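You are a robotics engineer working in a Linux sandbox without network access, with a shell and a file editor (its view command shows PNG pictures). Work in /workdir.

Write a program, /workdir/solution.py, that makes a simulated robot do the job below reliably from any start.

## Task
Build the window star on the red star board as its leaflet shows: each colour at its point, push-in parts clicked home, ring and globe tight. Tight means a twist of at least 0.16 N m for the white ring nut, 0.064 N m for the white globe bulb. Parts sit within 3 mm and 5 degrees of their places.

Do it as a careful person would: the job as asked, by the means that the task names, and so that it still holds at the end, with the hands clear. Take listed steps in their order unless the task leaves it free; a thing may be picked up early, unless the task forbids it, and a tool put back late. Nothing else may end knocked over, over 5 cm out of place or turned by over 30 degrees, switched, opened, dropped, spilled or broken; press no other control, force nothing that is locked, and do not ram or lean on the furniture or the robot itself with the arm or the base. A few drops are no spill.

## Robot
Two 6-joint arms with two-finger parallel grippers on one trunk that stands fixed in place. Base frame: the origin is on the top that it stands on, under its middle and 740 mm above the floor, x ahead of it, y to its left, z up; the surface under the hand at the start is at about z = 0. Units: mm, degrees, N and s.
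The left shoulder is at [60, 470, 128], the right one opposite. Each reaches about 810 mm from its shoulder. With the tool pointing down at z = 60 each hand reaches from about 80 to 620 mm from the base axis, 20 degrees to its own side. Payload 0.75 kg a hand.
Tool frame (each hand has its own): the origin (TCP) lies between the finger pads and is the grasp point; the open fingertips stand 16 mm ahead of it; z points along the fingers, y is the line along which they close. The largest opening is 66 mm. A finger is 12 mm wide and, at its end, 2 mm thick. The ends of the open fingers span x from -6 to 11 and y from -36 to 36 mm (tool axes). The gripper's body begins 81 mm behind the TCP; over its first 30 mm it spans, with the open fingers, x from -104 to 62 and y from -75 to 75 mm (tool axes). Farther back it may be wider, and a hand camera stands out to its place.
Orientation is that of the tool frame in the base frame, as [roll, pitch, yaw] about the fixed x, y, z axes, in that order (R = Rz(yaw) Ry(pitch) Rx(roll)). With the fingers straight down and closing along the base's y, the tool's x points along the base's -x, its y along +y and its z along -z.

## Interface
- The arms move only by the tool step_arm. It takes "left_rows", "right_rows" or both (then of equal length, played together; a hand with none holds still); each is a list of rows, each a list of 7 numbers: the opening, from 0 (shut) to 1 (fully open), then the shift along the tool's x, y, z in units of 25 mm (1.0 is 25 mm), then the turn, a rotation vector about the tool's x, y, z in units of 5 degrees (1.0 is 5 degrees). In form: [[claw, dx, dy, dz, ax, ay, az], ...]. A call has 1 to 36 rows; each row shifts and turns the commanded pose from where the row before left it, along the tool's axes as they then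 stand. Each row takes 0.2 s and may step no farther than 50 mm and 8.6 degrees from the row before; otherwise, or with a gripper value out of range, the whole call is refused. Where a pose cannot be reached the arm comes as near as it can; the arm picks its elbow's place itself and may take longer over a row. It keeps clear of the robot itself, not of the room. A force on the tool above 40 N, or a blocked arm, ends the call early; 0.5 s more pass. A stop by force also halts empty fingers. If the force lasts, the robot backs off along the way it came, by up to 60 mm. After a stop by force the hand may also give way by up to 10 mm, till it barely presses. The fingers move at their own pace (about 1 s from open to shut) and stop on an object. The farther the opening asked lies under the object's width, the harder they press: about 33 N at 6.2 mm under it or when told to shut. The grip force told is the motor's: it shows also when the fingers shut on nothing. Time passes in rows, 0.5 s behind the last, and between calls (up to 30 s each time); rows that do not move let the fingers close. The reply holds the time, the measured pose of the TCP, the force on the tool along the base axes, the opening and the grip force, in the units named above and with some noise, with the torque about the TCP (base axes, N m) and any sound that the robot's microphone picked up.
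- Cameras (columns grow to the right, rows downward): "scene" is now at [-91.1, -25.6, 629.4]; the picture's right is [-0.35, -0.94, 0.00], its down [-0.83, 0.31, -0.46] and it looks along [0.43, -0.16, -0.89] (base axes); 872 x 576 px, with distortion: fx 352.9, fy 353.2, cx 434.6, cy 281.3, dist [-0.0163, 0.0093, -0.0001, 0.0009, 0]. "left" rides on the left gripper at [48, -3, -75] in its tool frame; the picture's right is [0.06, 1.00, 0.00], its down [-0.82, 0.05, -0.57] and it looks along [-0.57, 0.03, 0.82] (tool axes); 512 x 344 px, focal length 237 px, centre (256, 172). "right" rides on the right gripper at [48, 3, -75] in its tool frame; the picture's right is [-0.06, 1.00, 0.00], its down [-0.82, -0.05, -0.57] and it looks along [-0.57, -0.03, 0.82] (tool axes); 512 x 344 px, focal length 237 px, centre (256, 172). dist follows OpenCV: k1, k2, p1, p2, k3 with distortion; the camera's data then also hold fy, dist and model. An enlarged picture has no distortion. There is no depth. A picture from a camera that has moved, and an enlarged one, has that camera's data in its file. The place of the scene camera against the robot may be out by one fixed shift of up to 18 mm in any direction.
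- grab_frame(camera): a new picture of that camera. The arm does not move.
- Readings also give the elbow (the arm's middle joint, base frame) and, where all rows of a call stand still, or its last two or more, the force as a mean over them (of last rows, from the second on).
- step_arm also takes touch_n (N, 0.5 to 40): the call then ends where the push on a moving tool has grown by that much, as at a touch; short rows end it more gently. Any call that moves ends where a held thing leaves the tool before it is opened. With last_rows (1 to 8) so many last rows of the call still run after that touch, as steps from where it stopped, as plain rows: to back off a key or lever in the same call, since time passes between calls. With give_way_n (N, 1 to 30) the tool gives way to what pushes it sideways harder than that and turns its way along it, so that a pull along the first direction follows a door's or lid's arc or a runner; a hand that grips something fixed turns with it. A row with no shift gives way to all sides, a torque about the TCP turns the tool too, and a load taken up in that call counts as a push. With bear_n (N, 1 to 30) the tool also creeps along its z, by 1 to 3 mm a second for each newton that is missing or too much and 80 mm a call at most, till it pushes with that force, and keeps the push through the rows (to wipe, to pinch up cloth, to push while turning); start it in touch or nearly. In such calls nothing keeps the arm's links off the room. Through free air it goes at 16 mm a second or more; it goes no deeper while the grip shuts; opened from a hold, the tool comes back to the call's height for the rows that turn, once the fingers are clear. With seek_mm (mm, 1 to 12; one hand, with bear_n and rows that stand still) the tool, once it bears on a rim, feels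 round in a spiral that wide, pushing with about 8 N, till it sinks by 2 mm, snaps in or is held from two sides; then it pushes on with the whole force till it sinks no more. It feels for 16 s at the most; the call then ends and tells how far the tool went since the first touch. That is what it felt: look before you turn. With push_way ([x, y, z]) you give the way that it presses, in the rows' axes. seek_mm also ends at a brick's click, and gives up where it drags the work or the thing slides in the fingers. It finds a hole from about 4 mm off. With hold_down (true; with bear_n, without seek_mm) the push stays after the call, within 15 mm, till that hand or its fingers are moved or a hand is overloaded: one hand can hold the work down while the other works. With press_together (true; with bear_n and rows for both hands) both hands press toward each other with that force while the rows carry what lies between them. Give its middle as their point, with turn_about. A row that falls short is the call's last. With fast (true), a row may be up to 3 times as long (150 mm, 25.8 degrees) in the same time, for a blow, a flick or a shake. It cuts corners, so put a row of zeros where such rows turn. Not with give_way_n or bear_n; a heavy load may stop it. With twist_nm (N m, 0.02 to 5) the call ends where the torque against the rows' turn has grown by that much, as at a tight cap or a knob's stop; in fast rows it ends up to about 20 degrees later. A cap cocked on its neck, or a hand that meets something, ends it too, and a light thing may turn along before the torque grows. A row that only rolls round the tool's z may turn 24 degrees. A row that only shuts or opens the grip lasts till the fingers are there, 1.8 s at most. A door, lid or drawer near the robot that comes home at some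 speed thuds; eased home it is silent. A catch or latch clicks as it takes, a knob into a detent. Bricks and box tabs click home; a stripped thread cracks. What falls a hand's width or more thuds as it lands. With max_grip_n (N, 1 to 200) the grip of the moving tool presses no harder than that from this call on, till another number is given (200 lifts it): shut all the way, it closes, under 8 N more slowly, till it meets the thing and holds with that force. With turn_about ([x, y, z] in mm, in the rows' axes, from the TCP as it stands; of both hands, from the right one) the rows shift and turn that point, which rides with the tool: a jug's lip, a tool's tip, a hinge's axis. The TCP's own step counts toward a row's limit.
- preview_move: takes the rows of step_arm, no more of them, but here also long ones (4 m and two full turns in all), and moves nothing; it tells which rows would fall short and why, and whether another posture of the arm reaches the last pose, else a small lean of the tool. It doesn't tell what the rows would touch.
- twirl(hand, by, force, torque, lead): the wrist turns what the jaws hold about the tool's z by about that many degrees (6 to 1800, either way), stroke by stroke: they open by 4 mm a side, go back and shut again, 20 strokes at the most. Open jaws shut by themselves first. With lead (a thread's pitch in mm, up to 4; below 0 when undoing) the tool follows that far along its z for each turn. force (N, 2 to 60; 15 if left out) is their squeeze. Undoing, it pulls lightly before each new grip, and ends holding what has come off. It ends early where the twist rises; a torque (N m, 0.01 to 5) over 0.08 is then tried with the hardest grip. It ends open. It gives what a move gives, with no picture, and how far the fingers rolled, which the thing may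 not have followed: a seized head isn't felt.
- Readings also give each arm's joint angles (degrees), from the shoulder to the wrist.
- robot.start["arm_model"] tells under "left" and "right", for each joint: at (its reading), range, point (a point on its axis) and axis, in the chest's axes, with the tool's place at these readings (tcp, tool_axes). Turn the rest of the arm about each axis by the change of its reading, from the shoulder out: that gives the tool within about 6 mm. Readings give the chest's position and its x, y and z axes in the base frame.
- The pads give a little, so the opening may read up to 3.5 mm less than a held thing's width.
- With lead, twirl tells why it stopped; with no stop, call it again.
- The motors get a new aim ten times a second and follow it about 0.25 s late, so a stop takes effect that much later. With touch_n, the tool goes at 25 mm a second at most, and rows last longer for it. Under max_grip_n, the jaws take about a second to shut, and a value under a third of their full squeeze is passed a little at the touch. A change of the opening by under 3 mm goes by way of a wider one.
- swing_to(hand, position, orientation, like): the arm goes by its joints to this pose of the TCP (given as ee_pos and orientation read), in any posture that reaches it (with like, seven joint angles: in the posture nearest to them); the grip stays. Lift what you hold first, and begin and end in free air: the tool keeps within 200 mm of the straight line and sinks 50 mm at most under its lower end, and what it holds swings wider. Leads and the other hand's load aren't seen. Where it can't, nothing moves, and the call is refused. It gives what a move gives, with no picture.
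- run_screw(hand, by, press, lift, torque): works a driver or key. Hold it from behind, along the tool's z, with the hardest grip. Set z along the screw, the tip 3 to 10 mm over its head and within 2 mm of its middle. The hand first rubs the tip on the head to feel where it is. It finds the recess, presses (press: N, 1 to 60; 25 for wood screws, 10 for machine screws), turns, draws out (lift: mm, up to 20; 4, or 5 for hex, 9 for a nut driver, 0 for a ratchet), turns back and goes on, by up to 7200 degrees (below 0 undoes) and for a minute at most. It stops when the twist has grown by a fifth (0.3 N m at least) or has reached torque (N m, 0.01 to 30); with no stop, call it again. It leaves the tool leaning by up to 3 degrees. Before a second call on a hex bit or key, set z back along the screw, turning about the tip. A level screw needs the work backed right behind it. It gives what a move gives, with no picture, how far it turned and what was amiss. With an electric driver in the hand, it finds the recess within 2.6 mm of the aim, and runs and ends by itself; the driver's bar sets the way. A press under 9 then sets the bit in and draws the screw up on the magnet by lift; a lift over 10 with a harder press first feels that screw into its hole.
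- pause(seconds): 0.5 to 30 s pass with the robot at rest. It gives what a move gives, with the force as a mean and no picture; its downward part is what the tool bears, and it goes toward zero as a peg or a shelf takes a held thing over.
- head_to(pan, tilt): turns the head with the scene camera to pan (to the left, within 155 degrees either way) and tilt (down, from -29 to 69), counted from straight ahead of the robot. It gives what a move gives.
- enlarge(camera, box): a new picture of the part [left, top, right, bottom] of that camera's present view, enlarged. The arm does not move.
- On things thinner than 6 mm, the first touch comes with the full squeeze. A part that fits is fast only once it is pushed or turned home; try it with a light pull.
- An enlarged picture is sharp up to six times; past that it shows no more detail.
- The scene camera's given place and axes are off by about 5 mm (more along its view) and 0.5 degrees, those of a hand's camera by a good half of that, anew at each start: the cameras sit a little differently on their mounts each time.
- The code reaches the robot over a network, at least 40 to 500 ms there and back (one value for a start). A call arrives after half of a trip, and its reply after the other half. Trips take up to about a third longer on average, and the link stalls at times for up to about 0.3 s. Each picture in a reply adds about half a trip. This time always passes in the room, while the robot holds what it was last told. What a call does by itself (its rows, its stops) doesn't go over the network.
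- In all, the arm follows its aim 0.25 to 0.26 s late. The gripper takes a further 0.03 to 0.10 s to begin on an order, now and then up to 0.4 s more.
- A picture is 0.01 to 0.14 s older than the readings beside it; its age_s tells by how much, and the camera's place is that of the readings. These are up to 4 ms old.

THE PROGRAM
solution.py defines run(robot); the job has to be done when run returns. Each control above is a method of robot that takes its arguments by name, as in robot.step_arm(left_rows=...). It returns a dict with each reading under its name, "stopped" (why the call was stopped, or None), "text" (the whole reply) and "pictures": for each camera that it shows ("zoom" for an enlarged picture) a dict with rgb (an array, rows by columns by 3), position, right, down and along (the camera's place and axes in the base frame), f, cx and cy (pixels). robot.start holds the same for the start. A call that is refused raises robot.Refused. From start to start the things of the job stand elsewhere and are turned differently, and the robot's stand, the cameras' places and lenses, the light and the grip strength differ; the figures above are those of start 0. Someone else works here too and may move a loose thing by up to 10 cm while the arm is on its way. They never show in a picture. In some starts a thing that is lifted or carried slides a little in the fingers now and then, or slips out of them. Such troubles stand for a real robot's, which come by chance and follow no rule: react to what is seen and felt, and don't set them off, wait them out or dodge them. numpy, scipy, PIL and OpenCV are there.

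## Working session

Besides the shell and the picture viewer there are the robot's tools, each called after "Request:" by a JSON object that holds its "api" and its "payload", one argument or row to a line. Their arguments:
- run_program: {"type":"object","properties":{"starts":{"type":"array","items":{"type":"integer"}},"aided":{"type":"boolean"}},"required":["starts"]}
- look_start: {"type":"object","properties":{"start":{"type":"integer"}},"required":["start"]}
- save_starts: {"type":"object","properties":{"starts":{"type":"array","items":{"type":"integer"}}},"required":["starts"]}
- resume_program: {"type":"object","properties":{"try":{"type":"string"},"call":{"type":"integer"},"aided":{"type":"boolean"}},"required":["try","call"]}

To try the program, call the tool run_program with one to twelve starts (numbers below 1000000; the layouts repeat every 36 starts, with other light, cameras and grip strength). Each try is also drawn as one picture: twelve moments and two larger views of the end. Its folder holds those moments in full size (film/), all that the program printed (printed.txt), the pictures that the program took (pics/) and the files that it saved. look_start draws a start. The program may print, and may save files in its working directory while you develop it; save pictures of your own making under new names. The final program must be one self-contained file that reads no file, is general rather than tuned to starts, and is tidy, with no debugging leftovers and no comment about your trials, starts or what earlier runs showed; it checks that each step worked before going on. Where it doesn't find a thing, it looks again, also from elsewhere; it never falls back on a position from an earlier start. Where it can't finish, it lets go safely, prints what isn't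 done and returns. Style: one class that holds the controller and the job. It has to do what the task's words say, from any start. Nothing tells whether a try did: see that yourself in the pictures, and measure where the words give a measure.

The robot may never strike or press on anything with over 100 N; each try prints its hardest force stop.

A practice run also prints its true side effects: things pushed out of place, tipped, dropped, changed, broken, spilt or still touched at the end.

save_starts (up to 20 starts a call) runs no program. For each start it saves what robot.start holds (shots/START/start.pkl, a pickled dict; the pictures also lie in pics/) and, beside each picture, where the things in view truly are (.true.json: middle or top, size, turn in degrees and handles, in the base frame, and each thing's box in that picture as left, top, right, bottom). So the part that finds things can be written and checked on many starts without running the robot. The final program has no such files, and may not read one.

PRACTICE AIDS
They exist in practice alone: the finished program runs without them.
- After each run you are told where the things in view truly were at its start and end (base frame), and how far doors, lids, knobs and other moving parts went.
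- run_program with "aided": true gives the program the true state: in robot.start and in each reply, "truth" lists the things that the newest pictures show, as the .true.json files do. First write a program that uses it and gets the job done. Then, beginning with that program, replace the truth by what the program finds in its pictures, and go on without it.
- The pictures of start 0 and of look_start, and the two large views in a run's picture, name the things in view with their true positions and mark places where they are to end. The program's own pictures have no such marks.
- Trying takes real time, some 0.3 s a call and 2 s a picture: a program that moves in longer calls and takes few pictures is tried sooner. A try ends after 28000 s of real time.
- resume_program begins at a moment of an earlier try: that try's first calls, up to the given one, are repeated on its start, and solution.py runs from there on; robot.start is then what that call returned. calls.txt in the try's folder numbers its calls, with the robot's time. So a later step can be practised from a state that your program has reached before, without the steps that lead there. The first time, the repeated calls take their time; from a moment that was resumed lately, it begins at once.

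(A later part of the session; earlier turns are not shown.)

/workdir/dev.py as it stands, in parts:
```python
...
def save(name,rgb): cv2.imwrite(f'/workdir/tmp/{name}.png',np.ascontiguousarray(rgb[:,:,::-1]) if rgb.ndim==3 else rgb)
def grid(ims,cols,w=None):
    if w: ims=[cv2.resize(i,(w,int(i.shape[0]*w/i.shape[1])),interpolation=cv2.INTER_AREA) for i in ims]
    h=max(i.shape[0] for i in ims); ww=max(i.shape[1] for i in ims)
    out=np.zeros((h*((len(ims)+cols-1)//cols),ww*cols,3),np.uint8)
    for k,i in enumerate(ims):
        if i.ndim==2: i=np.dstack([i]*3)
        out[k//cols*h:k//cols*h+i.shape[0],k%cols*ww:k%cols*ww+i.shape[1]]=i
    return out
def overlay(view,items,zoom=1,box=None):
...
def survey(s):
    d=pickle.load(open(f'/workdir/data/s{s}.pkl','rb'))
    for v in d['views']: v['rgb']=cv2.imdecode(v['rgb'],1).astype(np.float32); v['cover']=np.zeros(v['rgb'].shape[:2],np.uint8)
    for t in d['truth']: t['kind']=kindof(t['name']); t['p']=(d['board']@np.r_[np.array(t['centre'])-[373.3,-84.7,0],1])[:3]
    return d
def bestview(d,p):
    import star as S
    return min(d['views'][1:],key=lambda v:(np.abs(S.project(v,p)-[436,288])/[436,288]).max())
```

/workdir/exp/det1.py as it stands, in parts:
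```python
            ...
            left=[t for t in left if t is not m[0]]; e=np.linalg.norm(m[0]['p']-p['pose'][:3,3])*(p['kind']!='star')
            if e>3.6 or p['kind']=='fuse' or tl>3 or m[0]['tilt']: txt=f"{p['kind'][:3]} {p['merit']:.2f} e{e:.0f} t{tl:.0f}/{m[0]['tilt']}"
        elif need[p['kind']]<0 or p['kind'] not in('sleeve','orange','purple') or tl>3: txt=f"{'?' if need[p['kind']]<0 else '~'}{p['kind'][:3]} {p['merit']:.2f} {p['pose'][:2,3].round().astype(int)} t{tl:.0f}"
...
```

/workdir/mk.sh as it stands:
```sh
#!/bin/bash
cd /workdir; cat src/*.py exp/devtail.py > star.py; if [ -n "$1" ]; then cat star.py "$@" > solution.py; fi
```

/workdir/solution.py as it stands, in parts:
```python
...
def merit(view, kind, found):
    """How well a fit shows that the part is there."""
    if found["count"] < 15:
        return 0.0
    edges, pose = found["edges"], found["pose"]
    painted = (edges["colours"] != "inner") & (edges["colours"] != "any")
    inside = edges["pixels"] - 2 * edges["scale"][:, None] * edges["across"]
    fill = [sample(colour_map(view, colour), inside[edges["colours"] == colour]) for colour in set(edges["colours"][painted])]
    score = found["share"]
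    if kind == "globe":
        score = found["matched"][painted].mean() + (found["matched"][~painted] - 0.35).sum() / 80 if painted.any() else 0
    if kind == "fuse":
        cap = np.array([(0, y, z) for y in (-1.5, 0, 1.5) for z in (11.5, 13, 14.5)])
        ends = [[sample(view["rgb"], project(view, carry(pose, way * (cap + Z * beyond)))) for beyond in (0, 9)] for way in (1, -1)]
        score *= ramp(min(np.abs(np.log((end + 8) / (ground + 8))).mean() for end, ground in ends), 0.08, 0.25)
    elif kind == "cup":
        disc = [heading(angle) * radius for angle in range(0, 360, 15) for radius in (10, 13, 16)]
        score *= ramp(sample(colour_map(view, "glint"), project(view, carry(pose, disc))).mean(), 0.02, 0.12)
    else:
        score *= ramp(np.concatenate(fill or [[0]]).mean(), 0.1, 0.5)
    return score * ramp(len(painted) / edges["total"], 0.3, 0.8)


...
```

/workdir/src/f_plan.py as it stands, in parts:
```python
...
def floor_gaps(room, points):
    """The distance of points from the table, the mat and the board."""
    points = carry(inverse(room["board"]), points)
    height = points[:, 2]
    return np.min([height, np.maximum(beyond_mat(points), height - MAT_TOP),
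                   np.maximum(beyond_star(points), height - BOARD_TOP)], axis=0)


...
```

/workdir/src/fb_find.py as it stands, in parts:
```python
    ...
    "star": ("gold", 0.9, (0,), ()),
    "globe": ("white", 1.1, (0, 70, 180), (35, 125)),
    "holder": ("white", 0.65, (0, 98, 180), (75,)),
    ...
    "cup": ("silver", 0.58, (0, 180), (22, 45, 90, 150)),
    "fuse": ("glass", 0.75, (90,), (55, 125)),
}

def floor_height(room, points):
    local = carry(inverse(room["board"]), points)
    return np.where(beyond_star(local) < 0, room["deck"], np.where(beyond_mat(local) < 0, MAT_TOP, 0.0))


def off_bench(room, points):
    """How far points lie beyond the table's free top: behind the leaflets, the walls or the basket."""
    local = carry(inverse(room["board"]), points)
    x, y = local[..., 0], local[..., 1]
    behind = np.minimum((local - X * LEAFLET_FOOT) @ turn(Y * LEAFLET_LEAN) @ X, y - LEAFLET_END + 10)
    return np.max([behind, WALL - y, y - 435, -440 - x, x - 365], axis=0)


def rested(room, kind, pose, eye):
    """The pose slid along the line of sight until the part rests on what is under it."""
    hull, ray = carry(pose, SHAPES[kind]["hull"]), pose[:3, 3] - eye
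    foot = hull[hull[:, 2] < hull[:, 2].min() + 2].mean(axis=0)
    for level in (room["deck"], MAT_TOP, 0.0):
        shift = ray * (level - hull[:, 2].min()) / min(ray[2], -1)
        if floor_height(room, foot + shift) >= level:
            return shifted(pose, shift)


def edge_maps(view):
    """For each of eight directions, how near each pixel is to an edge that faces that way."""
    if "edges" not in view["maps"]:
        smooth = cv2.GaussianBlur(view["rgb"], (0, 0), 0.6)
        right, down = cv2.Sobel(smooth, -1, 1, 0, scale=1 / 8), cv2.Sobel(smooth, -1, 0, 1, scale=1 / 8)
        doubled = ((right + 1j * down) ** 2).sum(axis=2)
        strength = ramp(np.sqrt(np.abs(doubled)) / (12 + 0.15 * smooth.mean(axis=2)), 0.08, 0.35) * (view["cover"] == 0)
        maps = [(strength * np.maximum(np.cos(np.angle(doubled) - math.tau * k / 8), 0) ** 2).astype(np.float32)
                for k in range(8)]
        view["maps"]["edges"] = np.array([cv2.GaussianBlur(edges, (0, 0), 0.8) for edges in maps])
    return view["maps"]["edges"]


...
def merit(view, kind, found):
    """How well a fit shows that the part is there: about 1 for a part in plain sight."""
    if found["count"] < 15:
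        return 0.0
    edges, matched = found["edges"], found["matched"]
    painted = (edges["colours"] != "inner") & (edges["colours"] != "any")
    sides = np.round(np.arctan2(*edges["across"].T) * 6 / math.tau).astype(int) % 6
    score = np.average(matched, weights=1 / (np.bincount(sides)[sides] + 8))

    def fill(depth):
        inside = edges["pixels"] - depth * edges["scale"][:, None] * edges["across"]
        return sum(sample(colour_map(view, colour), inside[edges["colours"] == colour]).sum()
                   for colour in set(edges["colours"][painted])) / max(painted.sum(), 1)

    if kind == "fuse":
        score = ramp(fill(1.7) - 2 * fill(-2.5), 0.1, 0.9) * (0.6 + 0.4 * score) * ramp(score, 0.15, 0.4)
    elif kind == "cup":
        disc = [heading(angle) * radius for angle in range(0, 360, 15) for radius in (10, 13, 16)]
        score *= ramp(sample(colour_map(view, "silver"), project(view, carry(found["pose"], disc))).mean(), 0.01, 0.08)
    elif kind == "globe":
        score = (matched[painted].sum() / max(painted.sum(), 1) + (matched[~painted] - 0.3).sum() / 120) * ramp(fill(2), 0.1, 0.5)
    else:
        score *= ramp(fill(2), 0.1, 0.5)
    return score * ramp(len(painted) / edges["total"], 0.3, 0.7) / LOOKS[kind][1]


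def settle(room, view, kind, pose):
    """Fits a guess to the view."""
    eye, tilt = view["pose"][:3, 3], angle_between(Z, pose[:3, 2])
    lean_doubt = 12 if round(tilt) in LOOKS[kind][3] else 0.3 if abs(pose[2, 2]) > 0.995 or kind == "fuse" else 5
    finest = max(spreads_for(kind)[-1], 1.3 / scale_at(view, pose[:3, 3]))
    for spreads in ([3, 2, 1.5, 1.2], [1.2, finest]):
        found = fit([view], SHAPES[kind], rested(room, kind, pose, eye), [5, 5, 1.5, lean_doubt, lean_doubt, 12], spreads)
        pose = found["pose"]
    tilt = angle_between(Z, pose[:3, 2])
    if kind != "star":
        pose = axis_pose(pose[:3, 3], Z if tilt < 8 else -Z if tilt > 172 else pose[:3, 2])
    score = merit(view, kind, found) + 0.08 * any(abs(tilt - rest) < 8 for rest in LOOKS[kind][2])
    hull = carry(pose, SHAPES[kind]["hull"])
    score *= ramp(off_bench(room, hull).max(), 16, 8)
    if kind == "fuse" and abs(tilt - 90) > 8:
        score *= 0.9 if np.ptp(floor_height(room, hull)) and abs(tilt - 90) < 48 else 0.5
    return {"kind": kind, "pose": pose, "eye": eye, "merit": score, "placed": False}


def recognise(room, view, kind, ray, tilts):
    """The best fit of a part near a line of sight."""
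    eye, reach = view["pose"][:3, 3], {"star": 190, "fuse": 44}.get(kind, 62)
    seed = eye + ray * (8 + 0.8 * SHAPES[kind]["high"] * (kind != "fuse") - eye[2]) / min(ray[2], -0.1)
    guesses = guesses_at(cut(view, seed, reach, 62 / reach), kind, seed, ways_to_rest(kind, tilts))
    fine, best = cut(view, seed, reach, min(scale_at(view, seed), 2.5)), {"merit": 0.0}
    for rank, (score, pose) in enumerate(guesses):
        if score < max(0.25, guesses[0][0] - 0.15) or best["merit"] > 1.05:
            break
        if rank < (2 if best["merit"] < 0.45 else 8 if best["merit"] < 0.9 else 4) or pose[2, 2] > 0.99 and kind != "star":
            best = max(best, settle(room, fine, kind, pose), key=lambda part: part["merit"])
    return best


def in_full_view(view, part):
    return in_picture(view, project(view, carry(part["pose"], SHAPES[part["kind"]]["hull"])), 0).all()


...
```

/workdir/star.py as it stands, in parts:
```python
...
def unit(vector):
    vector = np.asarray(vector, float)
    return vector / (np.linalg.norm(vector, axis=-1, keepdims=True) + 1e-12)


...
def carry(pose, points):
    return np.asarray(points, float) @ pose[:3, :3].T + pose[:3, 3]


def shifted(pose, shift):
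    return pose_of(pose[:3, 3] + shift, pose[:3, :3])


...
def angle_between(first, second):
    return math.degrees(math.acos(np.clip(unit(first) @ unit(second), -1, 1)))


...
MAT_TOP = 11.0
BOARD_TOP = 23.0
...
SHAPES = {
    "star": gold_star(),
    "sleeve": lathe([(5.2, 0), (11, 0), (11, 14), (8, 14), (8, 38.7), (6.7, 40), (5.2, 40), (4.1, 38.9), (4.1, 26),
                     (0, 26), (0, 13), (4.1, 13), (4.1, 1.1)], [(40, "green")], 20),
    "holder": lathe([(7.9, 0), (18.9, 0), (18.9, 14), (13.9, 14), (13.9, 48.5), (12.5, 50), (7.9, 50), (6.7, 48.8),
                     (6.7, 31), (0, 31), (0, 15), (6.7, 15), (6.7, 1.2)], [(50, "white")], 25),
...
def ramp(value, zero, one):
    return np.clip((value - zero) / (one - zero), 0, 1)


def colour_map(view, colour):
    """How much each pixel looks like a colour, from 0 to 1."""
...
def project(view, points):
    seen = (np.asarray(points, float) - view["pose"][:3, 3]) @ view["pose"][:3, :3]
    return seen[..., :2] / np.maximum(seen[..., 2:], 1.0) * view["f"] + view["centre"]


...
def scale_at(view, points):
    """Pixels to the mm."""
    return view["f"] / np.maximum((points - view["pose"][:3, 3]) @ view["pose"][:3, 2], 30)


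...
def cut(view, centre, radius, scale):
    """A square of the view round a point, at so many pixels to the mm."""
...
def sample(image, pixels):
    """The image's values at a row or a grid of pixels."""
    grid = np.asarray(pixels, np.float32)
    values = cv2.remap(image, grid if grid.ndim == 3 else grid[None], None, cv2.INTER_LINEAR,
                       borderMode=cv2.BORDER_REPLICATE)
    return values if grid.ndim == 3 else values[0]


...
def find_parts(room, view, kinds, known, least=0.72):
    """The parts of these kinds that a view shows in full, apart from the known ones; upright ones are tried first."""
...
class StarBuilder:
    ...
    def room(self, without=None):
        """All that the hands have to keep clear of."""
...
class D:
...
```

View /workdir/tmp/a.png

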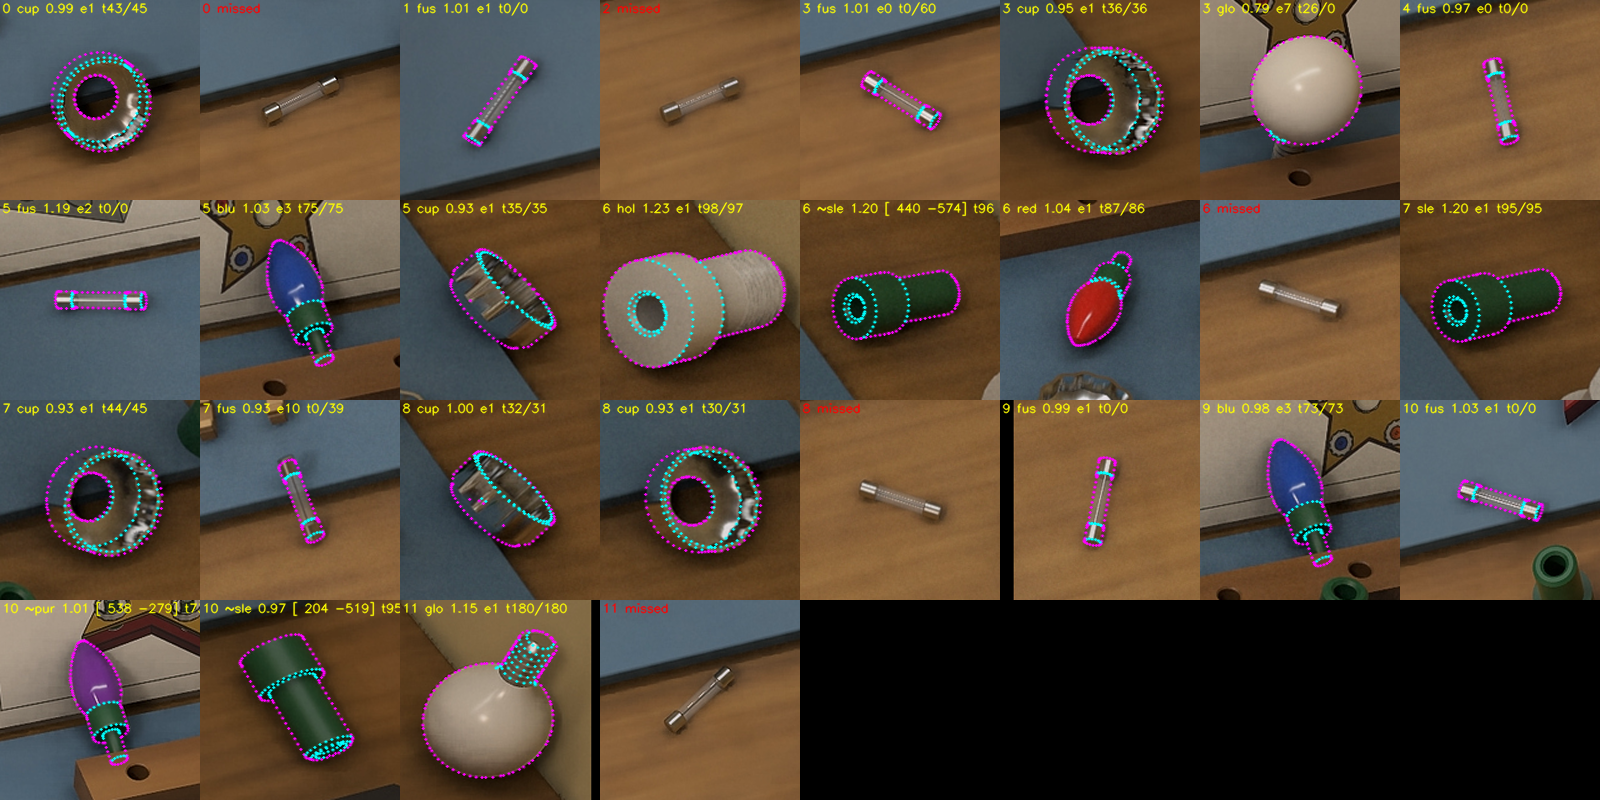

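```bash
cd /workdir; python - <<'E'
p='/workdir/src/fb_find.py'; s=open(p).read()
a=s.index('def floor_height'); b=s.index('def off_bench')
s=s[:a]+s[b:]
a=s.index('def rested'); b=s.index('def edge_maps')
s=s[:a]+'''def rests(room, kind, pose, eye):
    """The pose slid along the line of sight onto each level, as (how far it floats or cuts in, pose); the best first."""
    hull, ray, found = carry(pose, SHAPES[kind]["hull"]), pose[:3, 3] - eye, []
    foot = hull[hull[:, 2] < hull[:, 2].min() + 2].mean(axis=0)
    for level in (room["deck"], MAT_TOP, 0.0):
        shift = ray * (level - hull[:, 2].min()) / min(ray[2], -1)
        gaps = floor_gaps(room, np.r_[[foot], hull] + shift)
        found.append((max(gaps[0], -gaps.min()), shifted(pose, shift)))
    return sorted(found, key=lambda rest: rest[0])


'''+s[b:]
s=s.replace('rested(room, kind, pose, eye), [5','rests(room, kind, pose, eye)[0][1], [5')
s=s.replace('''        score = ramp(fill(1.7) - 2 * fill(-2.5), 0.1, 0.9) * (0.6 + 0.4 * score) * ramp(score, 0.15, 0.4)
''','''        aside = unit(np.cross(pose[:3, 2], pose[:3, 3] - view["pose"][:3, 3]))
        spots = [[carry(pose, Z * z) + aside * y for y in (-6, -1.8, 0, 1.8, 6)] for z in (-20, *range(-14, 15, 2), 20)]
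        glass = sample(colour_map(view, "glass"), project(view, spots))
        bar = glass[1:-1, 1:4].max(axis=1).mean() - glass[:, [0, 4]].mean() - 0.7 * glass[[0, -1], 1:4].mean()
        score = ramp(bar, 0.2, 1) * ramp(glass[4:-4, 1:4].mean(), 0.2, 0.6) * (0.8 + 0.4 * score)
''')
s=s.replace('''    edges, matched = found["edges"], found["matched"]
''','''    edges, matched, pose = found["edges"], found["matched"], found["pose"]
''').replace('carry(found["pose"], disc)','carry(pose, disc)')
a=s.index('\n    def fill(depth)'); b=s.index('    if kind == "fuse":\n        aside')
s=s[:a]+s[b:]
a=s.index('    elif kind == "globe":\n        score = (matched'); b=s.index('    return score * ramp(len(painted)')
s=s[:a]+'''    elif painted.any():
        if kind == "globe":
            score = matched[painted].mean() + max((matched[~painted] - 0.3).sum() / 120, -0.03)
        inside = edges["pixels"] - 2 * edges["scale"][:, None] * edges["across"]
        fill = [sample(colour_map(view, colour), inside[edges["colours"] == colour]) for colour in set(edges["colours"][painted])]
        score *= ramp(np.concatenate(fill).mean(), 0.1, 0.5)
'''+s[b:]
s=s.replace('"fuse": ("glass", 0.75','"fuse": ("glass", 1.0').replace('(0, 70, 180), (35, 125)','(0, 70, 180), (125,)')
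a=s.index('    if kind == "fuse" and abs(tilt - 90) > 8'); b=s.index('def recognise')
s=s[:a]+'''    levels = rests(room, kind, pose, eye)
    score *= 1 - 0.2 * ramp(levels[0][0], 2.5, 6)
    if kind == "fuse" and abs(tilt - 90) > 8 and (abs(tilt - 90) > 48 or floor_gaps(room, pose[None, :3, 3])[0] > 8):
        score *= 0.5
    return {"kind": kind, "pose": levels[0][1], "merit": score, "placed": False,
            "others": [other for misfit, other in levels[1:] if misfit < 3.5]}


'''+s[b:]
a=s.index('    fine, best = cut('); b=s.index('def in_full_view')
s=s[:a]+'''    fine, fits, best = cut(view, seed, reach, min(scale_at(view, seed), 2.5)), [], {"merit": 0.0}
    for rank, (score, pose) in enumerate(guesses):
        if score < max(0.25, guesses[0][0] - 0.15) or best["merit"] > 1.05:
            break
        if rank < (2 if best["merit"] < 0.45 else 8 if best["merit"] < 0.9 else 4) or pose[2, 2] > 0.99 and kind != "star":
            fits.append(settle(room, fine, kind, pose))
            best = max(fits, key=lambda part: part["merit"])
    for part in fits:
        if part["merit"] > max(best["merit"] - 0.25, 0.5) and all(differ(kind, part["pose"], pose) for pose in (best["pose"], *best["others"])):
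            best["others"].append(part["pose"])
    return best


def differ(kind, first, second):
    """Whether two poses of a part call for different grips."""
    angle = angle_between(first[:3, 2], second[:3, 2])
    return np.linalg.norm(first[:3, 3] - second[:3, 3]) > 6 or (min(angle, 180 - angle) if kind == "fuse" else angle) > 10


'''+s[b:]
open(p,'w').write(s)
p='/workdir/src/f_plan.py'; s=open(p).read()
s=s.replace('height - BOARD_TOP)], axis=0)','height - room["deck"])], axis=0)').replace("the mat and the board.","the mat and the deck (the board, later the gold star).")
open(p,'w').write(s)
p='/workdir/exp/det1.py'; s=open(p).read()
s=s.replace("if e>3.6 or","if e>3.6 or p['others'] or").replace("/{m[0]['tilt']}\"","/{m[0]['tilt']}\"+'+'*len(p['others'])")
open(p,'w').write(s)
E
./mk.sh;  python exp/det1.py 0 1 2 3 4 5 6 7 8 9 10 11 | sed 's/{[^}]*} \([0-9]\)/\1/'
```

```text
0 5.5s 20 fus 1.01 e1 t0/0; cup 0.99 e1 t43/45+ MISSED [] Counter()
1 7.6s 20 fus 1.09 e1 t0/0 MISSED [] Counter()
2 5.2s 20 fus 1.04 e0 t0/0 MISSED [] Counter()
3 8.0s 19 fus 1.06 e0 t0/60; cup 0.95 e1 t36/36+ MISSED [('globe', [508.0, -422.0, 41.0])] Counter({'globe': 1})
4 6.2s 20 blu 1.04 e2 t0/0+; fus 1.03 e0 t0/0; red 0.98 e4 t0/0; yel 0.97 e2 t0/0+ MISSED [] Counter()
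5 8.9s 20 yel 1.14 e2 t0/0+; fus 1.11 e2 t0/0; blu 1.03 e3 t75/75; cup 0.93 e1 t35/35 MISSED [] Counter()
6 8.0s 20 hol 1.23 e1 t98/97; ~sle 1.20 [ 440 -573] t96; fus 1.05 e1 t0/0; red 1.04 e1 t87/86 MISSED [] Counter()
7 12.5s 19 sle 1.20 e1 t95/95; sle 1.09 e1 t0/0+; cup 0.93 e1 t44/45+; cup 0.92 e2 t0/0+ MISSED [('fuse', [234.0, 78.0, 12.0])] Counter({'fuse': 1})
8 7.7s 20 fus 1.08 e0 t0/0; cup 1.00 e1 t32/31; cup 0.96 e2 t0/0+; cup 0.93 e1 t30/31+ MISSED [] Counter()
9 4.3s 20 fus 1.05 e1 t0/0; blu 0.98 e3 t73/73 MISSED [] Counter()
10 8.2s 20 fus 1.14 e1 t0/0; ~pur 1.01 [ 539 -279] t73; ~sle 0.97 [ 204 -518] t95 MISSED [] Counter()
11 7.4s 20 glo 1.15 e1 t180/180+; fus 1.07 e1 t0/150 MISSED [] Counter()
holder [1.06 1.22 1.24 1.3 ]; yellow [0.97 1.04 1.13 1.17]; star [1.15 1.15 1.16 1.16]; sleeve [0.95 1.06 1.09 1.22]; globe [0.78 1.01 1.08 1.15]; nut [0.98 1.01 1.04 1.1 ]; red [0.98 1.01 1.06 1.17]; cup [0.92 0.97 1.06 1.16]; orange [0.91 0.96 1.02 1.08]; purple [1.   1.   1.02 1.15]; fuse [1.01 1.03 1.06 1.14]; blue [0.92 0.98 1.   1.06]; 
```

```bash
cd /workdir; cat > /tmp/f.py <<'E'
import sys; sys.path[:0]=['/workdir']
from dev import *
import star as S
ims=[]
for s,k in ((3,'globe'),(7,'globe'),(7,'fuse')):
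    d=survey(s); room=dict(board=d['board'],deck=23)
    p=[t for t in d['truth'] if t['kind']==k][0]['p']
    v=bestview(d,p); S.D.seen.clear(); P=S.find_parts(room,v,[k],[],.5)
    for b in P+[x[3] for x in S.D.seen if np.linalg.norm(x[2]-p)<30 and k=='fuse']:
        if 'pose' in b: print(s,k,round(b['merit'],2),[((q[:3,3]-p).round(),round(S.angle_between(S.Z,q[:3,2]))) for q in [b['pose']]+b['others']])
    ims.append(overlay(v,[(S.SHAPES[k],b['pose']) for b in P],box=(p,40,250)))
c=S.cut(v,p,40,3.1); g=S.colour_map(c,'glass'); r,b,l=c['maps']['chroma']
ims+=[(g*255).astype(np.uint8),np.clip((r-b+.4)*150,0,255).astype(np.uint8)]
for z in range(-14,15,4):
    q=S.project(c,(p+z*np.array([.77,.12,.63]))[None]); print(z,[round(float(S.sample(m,q)[0]),2) for m in (r-b,r+b,l,g)],end='; ')
save('a',grid(ims,6))
E
python /tmp/f.py
```

```text
7 fuse 0.41 [(array([-2., -1.,  2.]), 90)]
7 fuse 0.44 [(array([-2., -1.,  2.]), 90)]
7 fuse 0.41 [(array([-2., -1.,  2.]), 90)]
7 fuse 0.44 [(array([-2., -1.,  2.]), 90)]
-14 [0.45, -0.08, 94.08, 1.0]; -10 [0.29, -0.01, 119.12, 1.0]; -6 [0.33, -0.0, 107.41, 1.0]; -2 [0.26, 0.01, 97.81, 0.15]; 2 [0.15, -0.0, 93.44, 0.31]; 6 [0.04, 0.02, 95.83, 0.73]; 10 [0.41, -0.05, 90.82, 1.0]; 14 [0.47, -0.09, 93.75, 1.0]; 
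```

View /workdir/tmp/a.png

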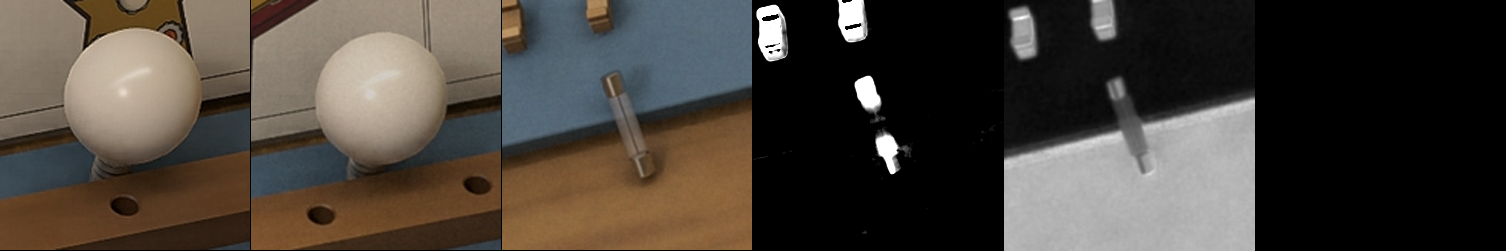

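```bash
cd /workdir; cat exp/e10.py; cut -c1-150 runs/017_start2/log.txt | head -40; cut -c1-150 runs/019_start2/log.txt | grep -v "lower" | head -60
```

```text
def run(robot):
    b=StarBuilder.__new__(StarBuilder); b.robot=robot; D.restore(b,'/workdir/runs/015_start2/state217.pkl'); hand='right'; arm=b.arms[hand]
    part=[p for p in b.parts if p['kind']=='nut'][0]; pinch=HOLDS['nut']['pinch']
    c=carry(b.board,Z*65)
    for stroke in range(6):
        t=D.true('nut',part['pose']); c[2]=t[0][2]
        q=joints_for(arm,pose_of(c+Z*12.5,DOWN)); q[5]=-160; T=tool_at(arm,q)
        arm['opening']=58; b.swing(hand,[joints_for(arm,shifted(T,Z*16))]); b.lower(hand,T,pinch,1,1)
        b.grip(hand,0,15); q=b.joints(hand); T=b.tool(hand); tight=False
        D.note('GRIP',b.width(hand),b.reading['right_finger_force'],b.reading['right_moment'],D.near('nut',part['pose']))
        for k in range(10):
            q[5]+=31; j=q+give(arm,q)*(2+.1*k)
            try: b.follow(hand,[j],48,free=False,twist_nm=.12)
            except Trouble as e: D.note('STOP',e); tight=True
            D.note(q[5],b.joints(hand)[5],b.tool(hand)[:3,3]-T[:3,3],b.load(hand),b.width(hand),b.reading['right_moment'],D.near('nut',part['pose']))
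            if tight: break
        if tight:
            D.state(b,'tight'); q[5]=b.joints(hand)[5]
            for g in (15,33):
              b.grip(hand,0,g)
              for k in range(12):
                q[5]+=1 if k<6 else 4; b.follow(hand,[q+give(arm,q)*2],48,free=False,rest=2)
                D.note(g,q[5],b.joints(hand)[5],b.tool(hand)[:3,3]-T[:3,3],b.width(hand),b.reading['right_moment'],D.near('nut',part['pose']),D.near('holder',part['pose']))
        b.grip(hand,58); b.move(hand,shifted(b.tool(hand),Z*16))
        if tight and D.true('nut',part['pose'])[0][2]<61: break
    D.state(b)
[220 285s]   lower [ 0.14 -0.37 -4.44]
[221 286s]   lower [ 0.65 -0.05 -2.74]
[222 287s]   lower [ 0.47  0.18 -0.51]
[223 288s] GRIP 44.1 12.6 [-0.17, 0.11, 0.07] T [373, -85, 65] 0 -26
[224 291s] -128.87 -129.51 [-0.09  0.2  -0.19] 5.22 44.1 [-0.07, 0.0, 0.11] T [373, -85, 65] 0 -57
[225 292s] -97.87 -98.3 [ 0.01  0.4  -0.38] 5.8 44.1 [-0.02, 0.08, 0.08] T [373, -85, 65] 0 -88
[226 294s] -66.87 -67.69 [ 0.    0.79 -0.47] 3.6 44.1 [-0.01, -0.03, 0.12] T [373, -85, 65] 0 -119
[227 295s] -35.87 -36.68 [ 0.3   0.79 -0.78] 5.56 44.1 [-0.1, -0.02, 0.1] T [373, -85, 64] 0 -150
[228 297s] -4.87 -5.34 [ 0.51  0.69 -0.87] 2.6 44.1 [0.19, -0.07, 0.09] T [373, -85, 64] 0 179
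[229 298s] 26.13 25.21 [ 0.72  0.2  -1.07] 3.29 44.1 [-0.02, -0.03, 0.12] T [373, -85, 64] 0 148
[230 300s] 57.13 56.46 [ 0.72 -0.   -1.18] 2.22 44.1 [0.18, -0.14, 0.11] T [373, -85, 64] 0 117
[231 301s] 88.13 87.36 [ 0.62 -0.1  -1.39] 5.08 44.1 [0.09, -0.09, 0.1] T [373, -85, 64] 0 86
[232 303s] 119.13 118.25 [ 0.52 -0.3  -1.59] 3.83 44.1 [0.15, -0.25, 0.11] T [373, -85, 63] 0 55
[233 304s] 150.13 149.62 [ 0.01 -0.1  -2.  ] 4.41 44.1 [0.09, -0.18, 0.13] T [373, -85, 63] 0 24
[239 318s]   lower [-0.06  0.1  -3.69]
[240 319s]   lower [-0.16 -0.   -3.79]
[241 320s]   lower [-0.94  0.31 -2.09]
[242 322s] GRIP 44.1 11.8 [0.14, -0.14, -0.01] T [373, -86, 63] 0 24
[243 325s] -129.36 -129.77 [ 0.   0.1 -0.2] 5.17 44.1 [0.19, -0.09, 0.1] T [373, -85, 63] 0 -7
[244 326s] -98.36 -98.74 [ 0.   0.1 -0.4] 3.53 44.1 [0.24, -0.16, 0.11] T [373, -85, 63] 0 -38
[245 328s] -67.36 -67.68 [ 0.31 -0.1  -0.59] 4.12 43.9 [0.21, -0.06, 0.1] T [373, -85, 63] 0 -69
[246 329s] -36.36 -36.77 [ 0.21 -0.2  -0.8 ] 5.36 43.9 [0.14, -0.11, 0.11] T [373, -86, 63] 0 -100
[247 330s] -5.36 -5.62 [ 0.11 -0.1  -1.1 ] 4.74 43.9 [0.24, 0.0, 0.09] T [373, -86, 62] 0 -131
[248 332s] 25.64 25.49 [-0.39 -0.29 -1.51] 4.26 43.7 [0.24, -0.08, 0.11] T [373, -85, 62] 0 -163
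[249 334s] 56.64 56.28 [-0.5   0.   -1.71] 3.48 43.7 [0.29, -0.12, 0.09] T [373, -85, 62] 0 166
[250 335s] 87.64 87.3 [-0.4   0.2  -1.91] 2.31 43.6 [0.26, -0.09, 0.1] T [373, -85, 62] 0 135
[251 337s] 118.64 118.2 [-0.3   0.4  -2.11] 1.3 43.6 [0.24, -0.16, 0.09] T [373, -86, 62] 0 104
[252 338s] 149.64 149.31 [-0.19  0.51 -2.41] 3.07 43.6 [0.21, 0.08, 0.1] T [373, -86, 62] 0 73
[258 352s]   lower [-0.8   0.57 -5.37]
[259 354s]   lower [ 0.03 -0.82 -3.57]
[260 355s]   lower [ 0.73 -0.08 -2.45]
[261 356s] GRIP 43.0 13.0 [-0.13, 0.0, 0.02] T [373, -86, 62] 0 72
[262 358s] -129.06 -129.16 [ 0.   0.  -0.2] 7.19 42.9 [0.08, 0.06, 0.07] T [373, -86, 61] 0 41
[263 360s] -98.06 -98.66 [ 0.01 -0.1  -0.39] 5.65 42.9 [0.1, -0.08, 0.11] T [373, -86, 61] 0 11
[264 362s] -67.06 -67.36 [ 0.01 -0.2  -0.7 ] 7.1 42.9 [0.03, 0.0, 0.08] T [373, -86, 61] 0 -20
[265 363s] -36.06 -36.32 [ 0.01 -0.09 -0.8 ] 7.34 42.9 [0.16, -0.09, 0.09] T [373, -86, 61] 0 -51
[266 364s] -5.06 -5.46 [-0.1 -0.1 -1. ] 4.67 42.9 [0.16, -0.09, 0.1] T [373, -86, 61] 0 -82
[267 366s] 25.94 25.54 [-0.1   0.01 -1.21] 4.66 42.9 [0.15, -0.02, 0.13] T [373, -86, 61] 0 -113
[268 367s] 56.94 56.57 [-0.3  0.3 -1.3] 6.2 42.9 [0.26, -0.11, 0.11] T [373, -85, 60] 0 -144
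[269 369s] 87.94 87.48 [-0.2   0.41 -1.41] 5.93 42.9 [0.19, -0.11, 0.14] T [373, -85, 60] 0 -175
[314 0s] PLAN globe 5.75 35.0
[316 438s] look [ 4.94 -1.65  0.87 -0.26 -0.01  0.16] 0.75 err [ 4.9 -1.6  0.9] tilt 0/0
[324 448s] grip 37.4 [-0.26  0.42 -1.82  0.09  0.33 -0.2 ] err [ 4.9 -1.6  0.9] tilt 0/0
[328 459s] held [-0.38 -0.35  0.67 -0.18 -3.56  0.11] 0.6 err [0.2 0.4 0.8] tilt 2/2
[328 459s] mouth [-0.77 -0.21  0.42] 0.61 35.32
[340 473s]   push 0.0 [ 0.08  0.48 10.27] -0.65  T [373, -85, 104] 4 34
[341 474s]   push 0.0 [ 1.16 -1.59  8.61] 0.38  T [374, -86, 102] 4 33
[342 475s]   push 0.0 [ 0.84 -0.38  7.4 ] 0.09  T [373, -85, 101] 4 33
[343 476s]   push 0.0 [ 0.7  -0.23  6.51] 0.54  T [373, -85, 100] 3 33
[344 477s]   push 0.0 [0.37 0.09 6.03] 0.98  T [373, -85, 100] 3 33
[345 478s]   push 0.0 [0.69 0.49 4.75] 1.12  T [373, -84, 99] 3 33
[346 478s]   push 0.0 [0.76 0.62 2.53] 0.47  T [373, -84, 96] 3 33
[347 479s]   push 0.0 [0.59 0.4  0.03] 3.38  T [374, -84, 94] 1 33
[348 480s]   push 0.0 [0.69 0.4  0.03] 5.94  T [374, -84, 94] 1 33
[351 484s] DONE True T [373, -84, 94] 1 33
[351 484s] STATE globe
[358 496s] GRIP 39.0 8.9 [-0.05, 0.07, 0.02] T [374, -84, 94] 1 33
[360 499s] False -82.23 [-0.93  0.63 -1.46] 7.03 39.0 0.13 T [373, -85, 93] 0 -44
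[361 502s] False -4.11 [ 0.1  -0.46 -2.27] 5.68 39.0 0.07 T [372, -86, 93] 1 -122
[362 504s] False 73.59 [ 1.12 -1.54 -3.  ] 5.09 39.0 0.06 T [372, -85, 92] 1 160
[363 506s] False 151.55 [-0.18 -2.04 -4.01] 5.76 39.0 0.1 T [373, -85, 91] 0 82
[366 511s] back [-0.77 -2.64 -8.44]
[367 513s] GRIP 38.6 9.0 [0.03, 0.04, 0.06] T [373, -85, 91] 0 82
[369 516s] False -82.1 [-1.93  0.62 -9.3 ] 5.25 38.6 0.1 T [373, -86, 91] 1 5
[370 519s] False -4.17 [-0.68 -1.66 -9.93] 5.25 38.4 0.08 T [371, -88, 91] 3 -75
[371 521s] False 73.92 [ -1.27  -2.75 -12.86] 5.02 36.7 0.03 T [371, -87, 90] 2 -156
[372 523s] False 151.97 [ -2.26  -3.05 -14.17] 3.74 36.0 0.06 T [371, -87, 90] 2 125
[375 529s] back [ -3.16  -3.85 -17.21]
[376 531s] GRIP 35.5 8.6 [0.02, -0.2, -0.07] T [371, -87, 90] 2 125
[378 534s] False -82.45 [ -3.57  -2.08 -21.25] 3.31 35.2 0.11 T [371, -87, 89] 3 48
[379 536s] False -4.22 [ -2.84  -3.36 -22.37] 4.14 34.8 0.08 T [369, -89, 89] 5 -30
[380 539s] False 73.84 [ -2.41  -5.15 -24.71] 3.09 34.3 0.08 T [370, -88, 89] 4 -108
[381 541s]   > step_arm {'stopped': 'stopped in row 6 (right hand): the torque grew by the amount asked; the commanded pose is now the measured one', 
[381 541s] True 124.74 [ -3.92  -5.25 -25.43] 0.2 34.1 -0.21 T [370, -89, 89] 5 -146
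[381 541s] STATE tight
[383 543s] 10 124.74 [ -3.82  -5.25 -25.43] 34.1 -0.04 T [370, -89, 89] 5 -146 T [372, -86, 49] 5 -151
[384 544s] 10 124.78 [ -3.81  -5.25 -25.42] 34.1 0.15 T [370, -89, 89] 5 -146 T [372, -86, 49] 5 -151
[385 546s] 10 125.31 [ -3.92  -5.45 -25.43] 34.1 0.11 T [369, -89, 89] 5 -147 T [372, -86, 49] 5 -152
[386 547s] 10 129.27 [ -3.92  -5.15 -25.43] 34.1 0.21 T [369, -89, 89] 5 -148 T [372, -86, 49] 5 -153
[387 548s] 10 132.66 [ -3.92  -4.95 -25.53] 34.1 0.35 T [369, -89, 89] 5 -148 T [372, -86, 49] 5 -153
[388 549s] 10 137.17 [ -4.11  -5.74 -25.63] 33.9 0.25 T [370, -88, 89] 5 -148 T [372, -86, 49] 5 -153
[390 551s] 20 140.27 [ -4.12  -5.95 -25.75] 33.5 0.64 T [370, -88, 89] 4 -148 T [372, -86, 49] 4 -153
[391 553s] 20 144.68 [ -4.62  -5.65 -25.75] 33.5 0.48 T [369, -89, 89] 5 -148 T [372, -86, 49] 5 -153
[392 554s] 20 148.74 [ -4.43  -4.75 -25.92] 33.3 0.41 T [369, -89, 89] 6 -148 T [372, -87, 50] 6 -153
[393 555s] 20 152.77 [ -4.45  -4.06 -25.93] 33.1 0.55 T [369, -90, 89] 6 -149 T [371, -87, 50] 6 -153
[394 556s] 20 156.43 [ -4.34  -4.06 -25.93] 33.1 0.61 T [369, -90, 89] 6 -149 T [371, -87, 50] 6 -153
[395 558s] 20 160.55 [ -4.54  -5.15 -25.55] 33.5 0.62 T [369, -90, 89] 6 -149 T [371, -87, 50] 6 -153
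[397 560s] 33 163.76 [ -4.74  -5.65 -25.57] 33.4 0.98 T [369, -90, 89] 6 -149 T [371, -87, 50] 6 -153
[398 561s] 33 168.38 [ -5.42  -6.44 -25.58] 33.1 0.69 T [369, -89, 89] 6 -149 T [371, -86, 50] 6 -153
[399 562s] 33 171.55 [ -5.33  -5.95 -25.98] 33.1 1.09 T [369, -89, 89] 5 -149 T [372, -86, 50] 5 -153
[400 564s] 33 172.87 [ -5.24  -5.75 -26.08] 33.1 1.29 T [369, -88, 89] 5 -149 T [372, -86, 50] 5 -153
[401 564s] 33 172.87 [ -5.24  -5.75 -26.08] 33.1 1.18 T [369, -88, 89] 5 -149 T [372, -86, 50] 5 -153
[402 565s] 33 172.91 [ -5.23  -5.75 -26.17] 33.1 1.14 T [369, -88, 89] 5 -149 T [372, -86, 50] 5 -153
```

```bash
cd /workdir; cut -c1-140 runs/015_start2/log.txt | grep -v "lower\|sight\|fingers" | awk '/push/{buf=prev "\n" $0; prev=$0; n++; next} {if(n){print n" pushes"; print buf}; n=0; prev=""; print}' | head -90
```

```text
[6 3s] board [367.32 -84.99  12.23] [-0.11 -0.1   0.56] 0.86
[16 20s] PLAN fuse 0.39 0.0 0.01
[18 22s] look [-1.82 -0.15 -0.03  0.75  0.1  -0.28] 0.33 err [-1.8 -0.2 -0. ] tilt 89/0
[27 34s] grip 4.9 [ 0.93 -2.    1.21  0.02  0.06 -0.18] err [ 2.2 -0.1 -0. ] tilt 89/1
[31 38s] held [ 0.08  2.06 -0.56 -0.    2.67 -0.16] 0.74 err [ 0.4 -0.3 -0.3] tilt 93/1
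4 pushes
[45 54s]   push 0.0 [-0.23  0.54  3.4 ] 4.46  T [333, -85, 33] 2 90
[46 55s]   push 2.0 [-0.39  0.65  2.  ] 4.34  T [333, -84, 31] 2 90
[47 55s]   > step_arm {'heard': 'snap'} 
1 pushes

[47 55s]   push 2.0 [-0.39  0.75  1.2 ] 5.56 snap T [333, -84, 30] 2 90
[50 59s] DONE True T [333, -84, 30] 2 90
[50 59s] STATE fuse
[50 59s] PLAN holder 0.09 0.0 0.03
[52 63s] look [ 1.34 -0.87  1.87 -0.18 -0.23  0.09] 0.63 err [ 1.3 -0.9  1.9] tilt 0/0
[60 74s] grip 26.5 [-0.67  0.29 -0.16 -0.22 -0.27 -0.24] err [ 1.3 -0.9  1.9] tilt 0/0
[64 79s] held [ 0.09 -0.29  0.07  0.1   0.06  0.  ] 0.66 err [-0.2 -0.1  0.8] tilt 1/1
9 pushes
[84 100s]   push 2.0 [ 0.27 -0.21  5.52] 8.18  T [374, -85, 53] 0 -149
[85 101s]   push 4.0 [ 0.33 -0.17  5.23] 8.99  T [374, -85, 52] 0 -149
[86 102s]   > step_arm {'heard': 'snap'} 
1 pushes

[86 102s]   push 6.0 [ 0.38 -0.25  1.52] 7.89 snap T [374, -85, 49] 0 -149
[89 106s] DONE True T [374, -85, 48] 0 -149
[89 106s] STATE holder
[89 106s] PLAN sleeve 0.13 0.0 0.04
[91 109s] look [ 1.53 -0.17  0.84 -0.08 -0.07  0.02] 0.77 err [ 1.5 -0.2  0.8] tilt 0/0
[99 119s] grip 14.4 [-0.08  0.51 -1.03  0.1  -0.05  0.32] err [ 1.5 -0.2  0.8] tilt 0/0
[103 123s] held [ 0.32 -0.49 -0.08 -0.04  0.03 -0.01] 0.68 err [ 0.2 -0.7  0.5] tilt 1/1
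6 pushes
[114 135s]   push 0.0 [-0.11  0.23  6.41] 0.84  T [316, -42, 48] 0 171
[115 136s]   push 0.0 [-0.11  0.33  6.21] 1.89  T [316, -42, 48] 0 171
[116 137s]   > step_arm {'heard': 'snap'} 
1 pushes

[116 137s]   push 2.0 [-0.69 -0.75  2.21] 2.14 snap T [315, -43, 44] 0 170
[119 140s] DONE True T [315, -43, 43] 0 171
[119 140s] STATE sleeve
[128 160s] PLAN star 5.21 35.0 0.19
[130 166s] look [ 0.99 -2.18  0.3  -0.07 -0.13  0.73] 0.86 err [-10.   -2.2  -7.7] tilt 0/0
[140 178s] grip 41.0 [-0.16 -0.16 -0.13 -0.08  0.11  0.17] err [-10.   -2.2  -7.7] tilt 0/0
[143 186s] held [ 0.48  0.35 -0.13  0.13  0.01 -0.06] 0.67 err [ 8.4  7.7 -6.1] tilt 1/1
11 pushes
[157 199s]   push 0.0 [ 0.54 -0.42  0.96] 3.42  T [366, -92, 45] 0 127
[158 200s]   push 2.0 [ 0.58 -0.58  0.78] 9.33  T [366, -92, 45] 0 127
[161 203s] DONE True T [366, -91, 45] 0 127
[161 203s] STATE star
[162 208s] PLAN blue 2.28 15.0 0.08
[164 212s] look [0.67 0.44 1.78 0.19 0.16 0.06] 0.56 err [0.7 0.4 1.8] tilt 0/0
[172 222s] grip 15.0 [-0.85  0.04 -1.47 -0.19 -0.09 -0.18] err [0.7 0.4 1.8] tilt 0/0
[175 228s] held [ 0.08  0.05  0.27  0.34 -0.69 -0.09] 0.59 err [-1.2 -1.   1.8] tilt 0/0
[175 228s] mouth [-0.17 -0.43 -0.09] 0.73 54.36
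4 pushes
[183 236s]   push 2.0 [-0.51 -0.8   6.54] -0.12  T [315, -42, 82] 1 -160
[184 237s]   push 0 [-0.4  -0.35  3.54] 1.07  T [316, -42, 79] 1 -160
[185 238s]   > step_arm {'heard': 'snap'} 
1 pushes

[185 238s]   push 0 [-0.45 -0.81  2.35] 7.83 snap T [316, -42, 78] 1 -160
[188 242s] DONE True T [315, -42, 78] 0 -160
[188 242s] STATE blue
[188 242s] PLAN nut 0.33 0.0 0.05
[190 246s] look [ 2.17 -0.06  0.35  0.02 -0.09 -0.  ] 0.62 err [ 2.2 -0.1  0.3] tilt 0/0
[198 255s] grip 43.3 [ 0.32  0.05  0.24 -0.08 -0.33 -0.03] err [ 2.2 -0.1  0.3] tilt 0/0
[201 260s] held [ 1.38  0.1  -1.03 -0.02  0.14 -0.  ] 0.62 err [ 0.3 -0.1  1.4] tilt 1/1
[201 260s] mouth [0. 0. 0.] 0.0 0.0
9 pushes
[213 272s]   push 0.0 [ 0.02 -0.58 -0.23] 4.34  T [373, -85, 65] 0 -27
[214 273s]   push 2.0 [ 0.12 -0.49 -0.33] 10.28  T [374, -85, 65] 0 -27
[217 276s] DONE True T [373, -85, 65] 0 -27
[217 276s] STATE nut
```

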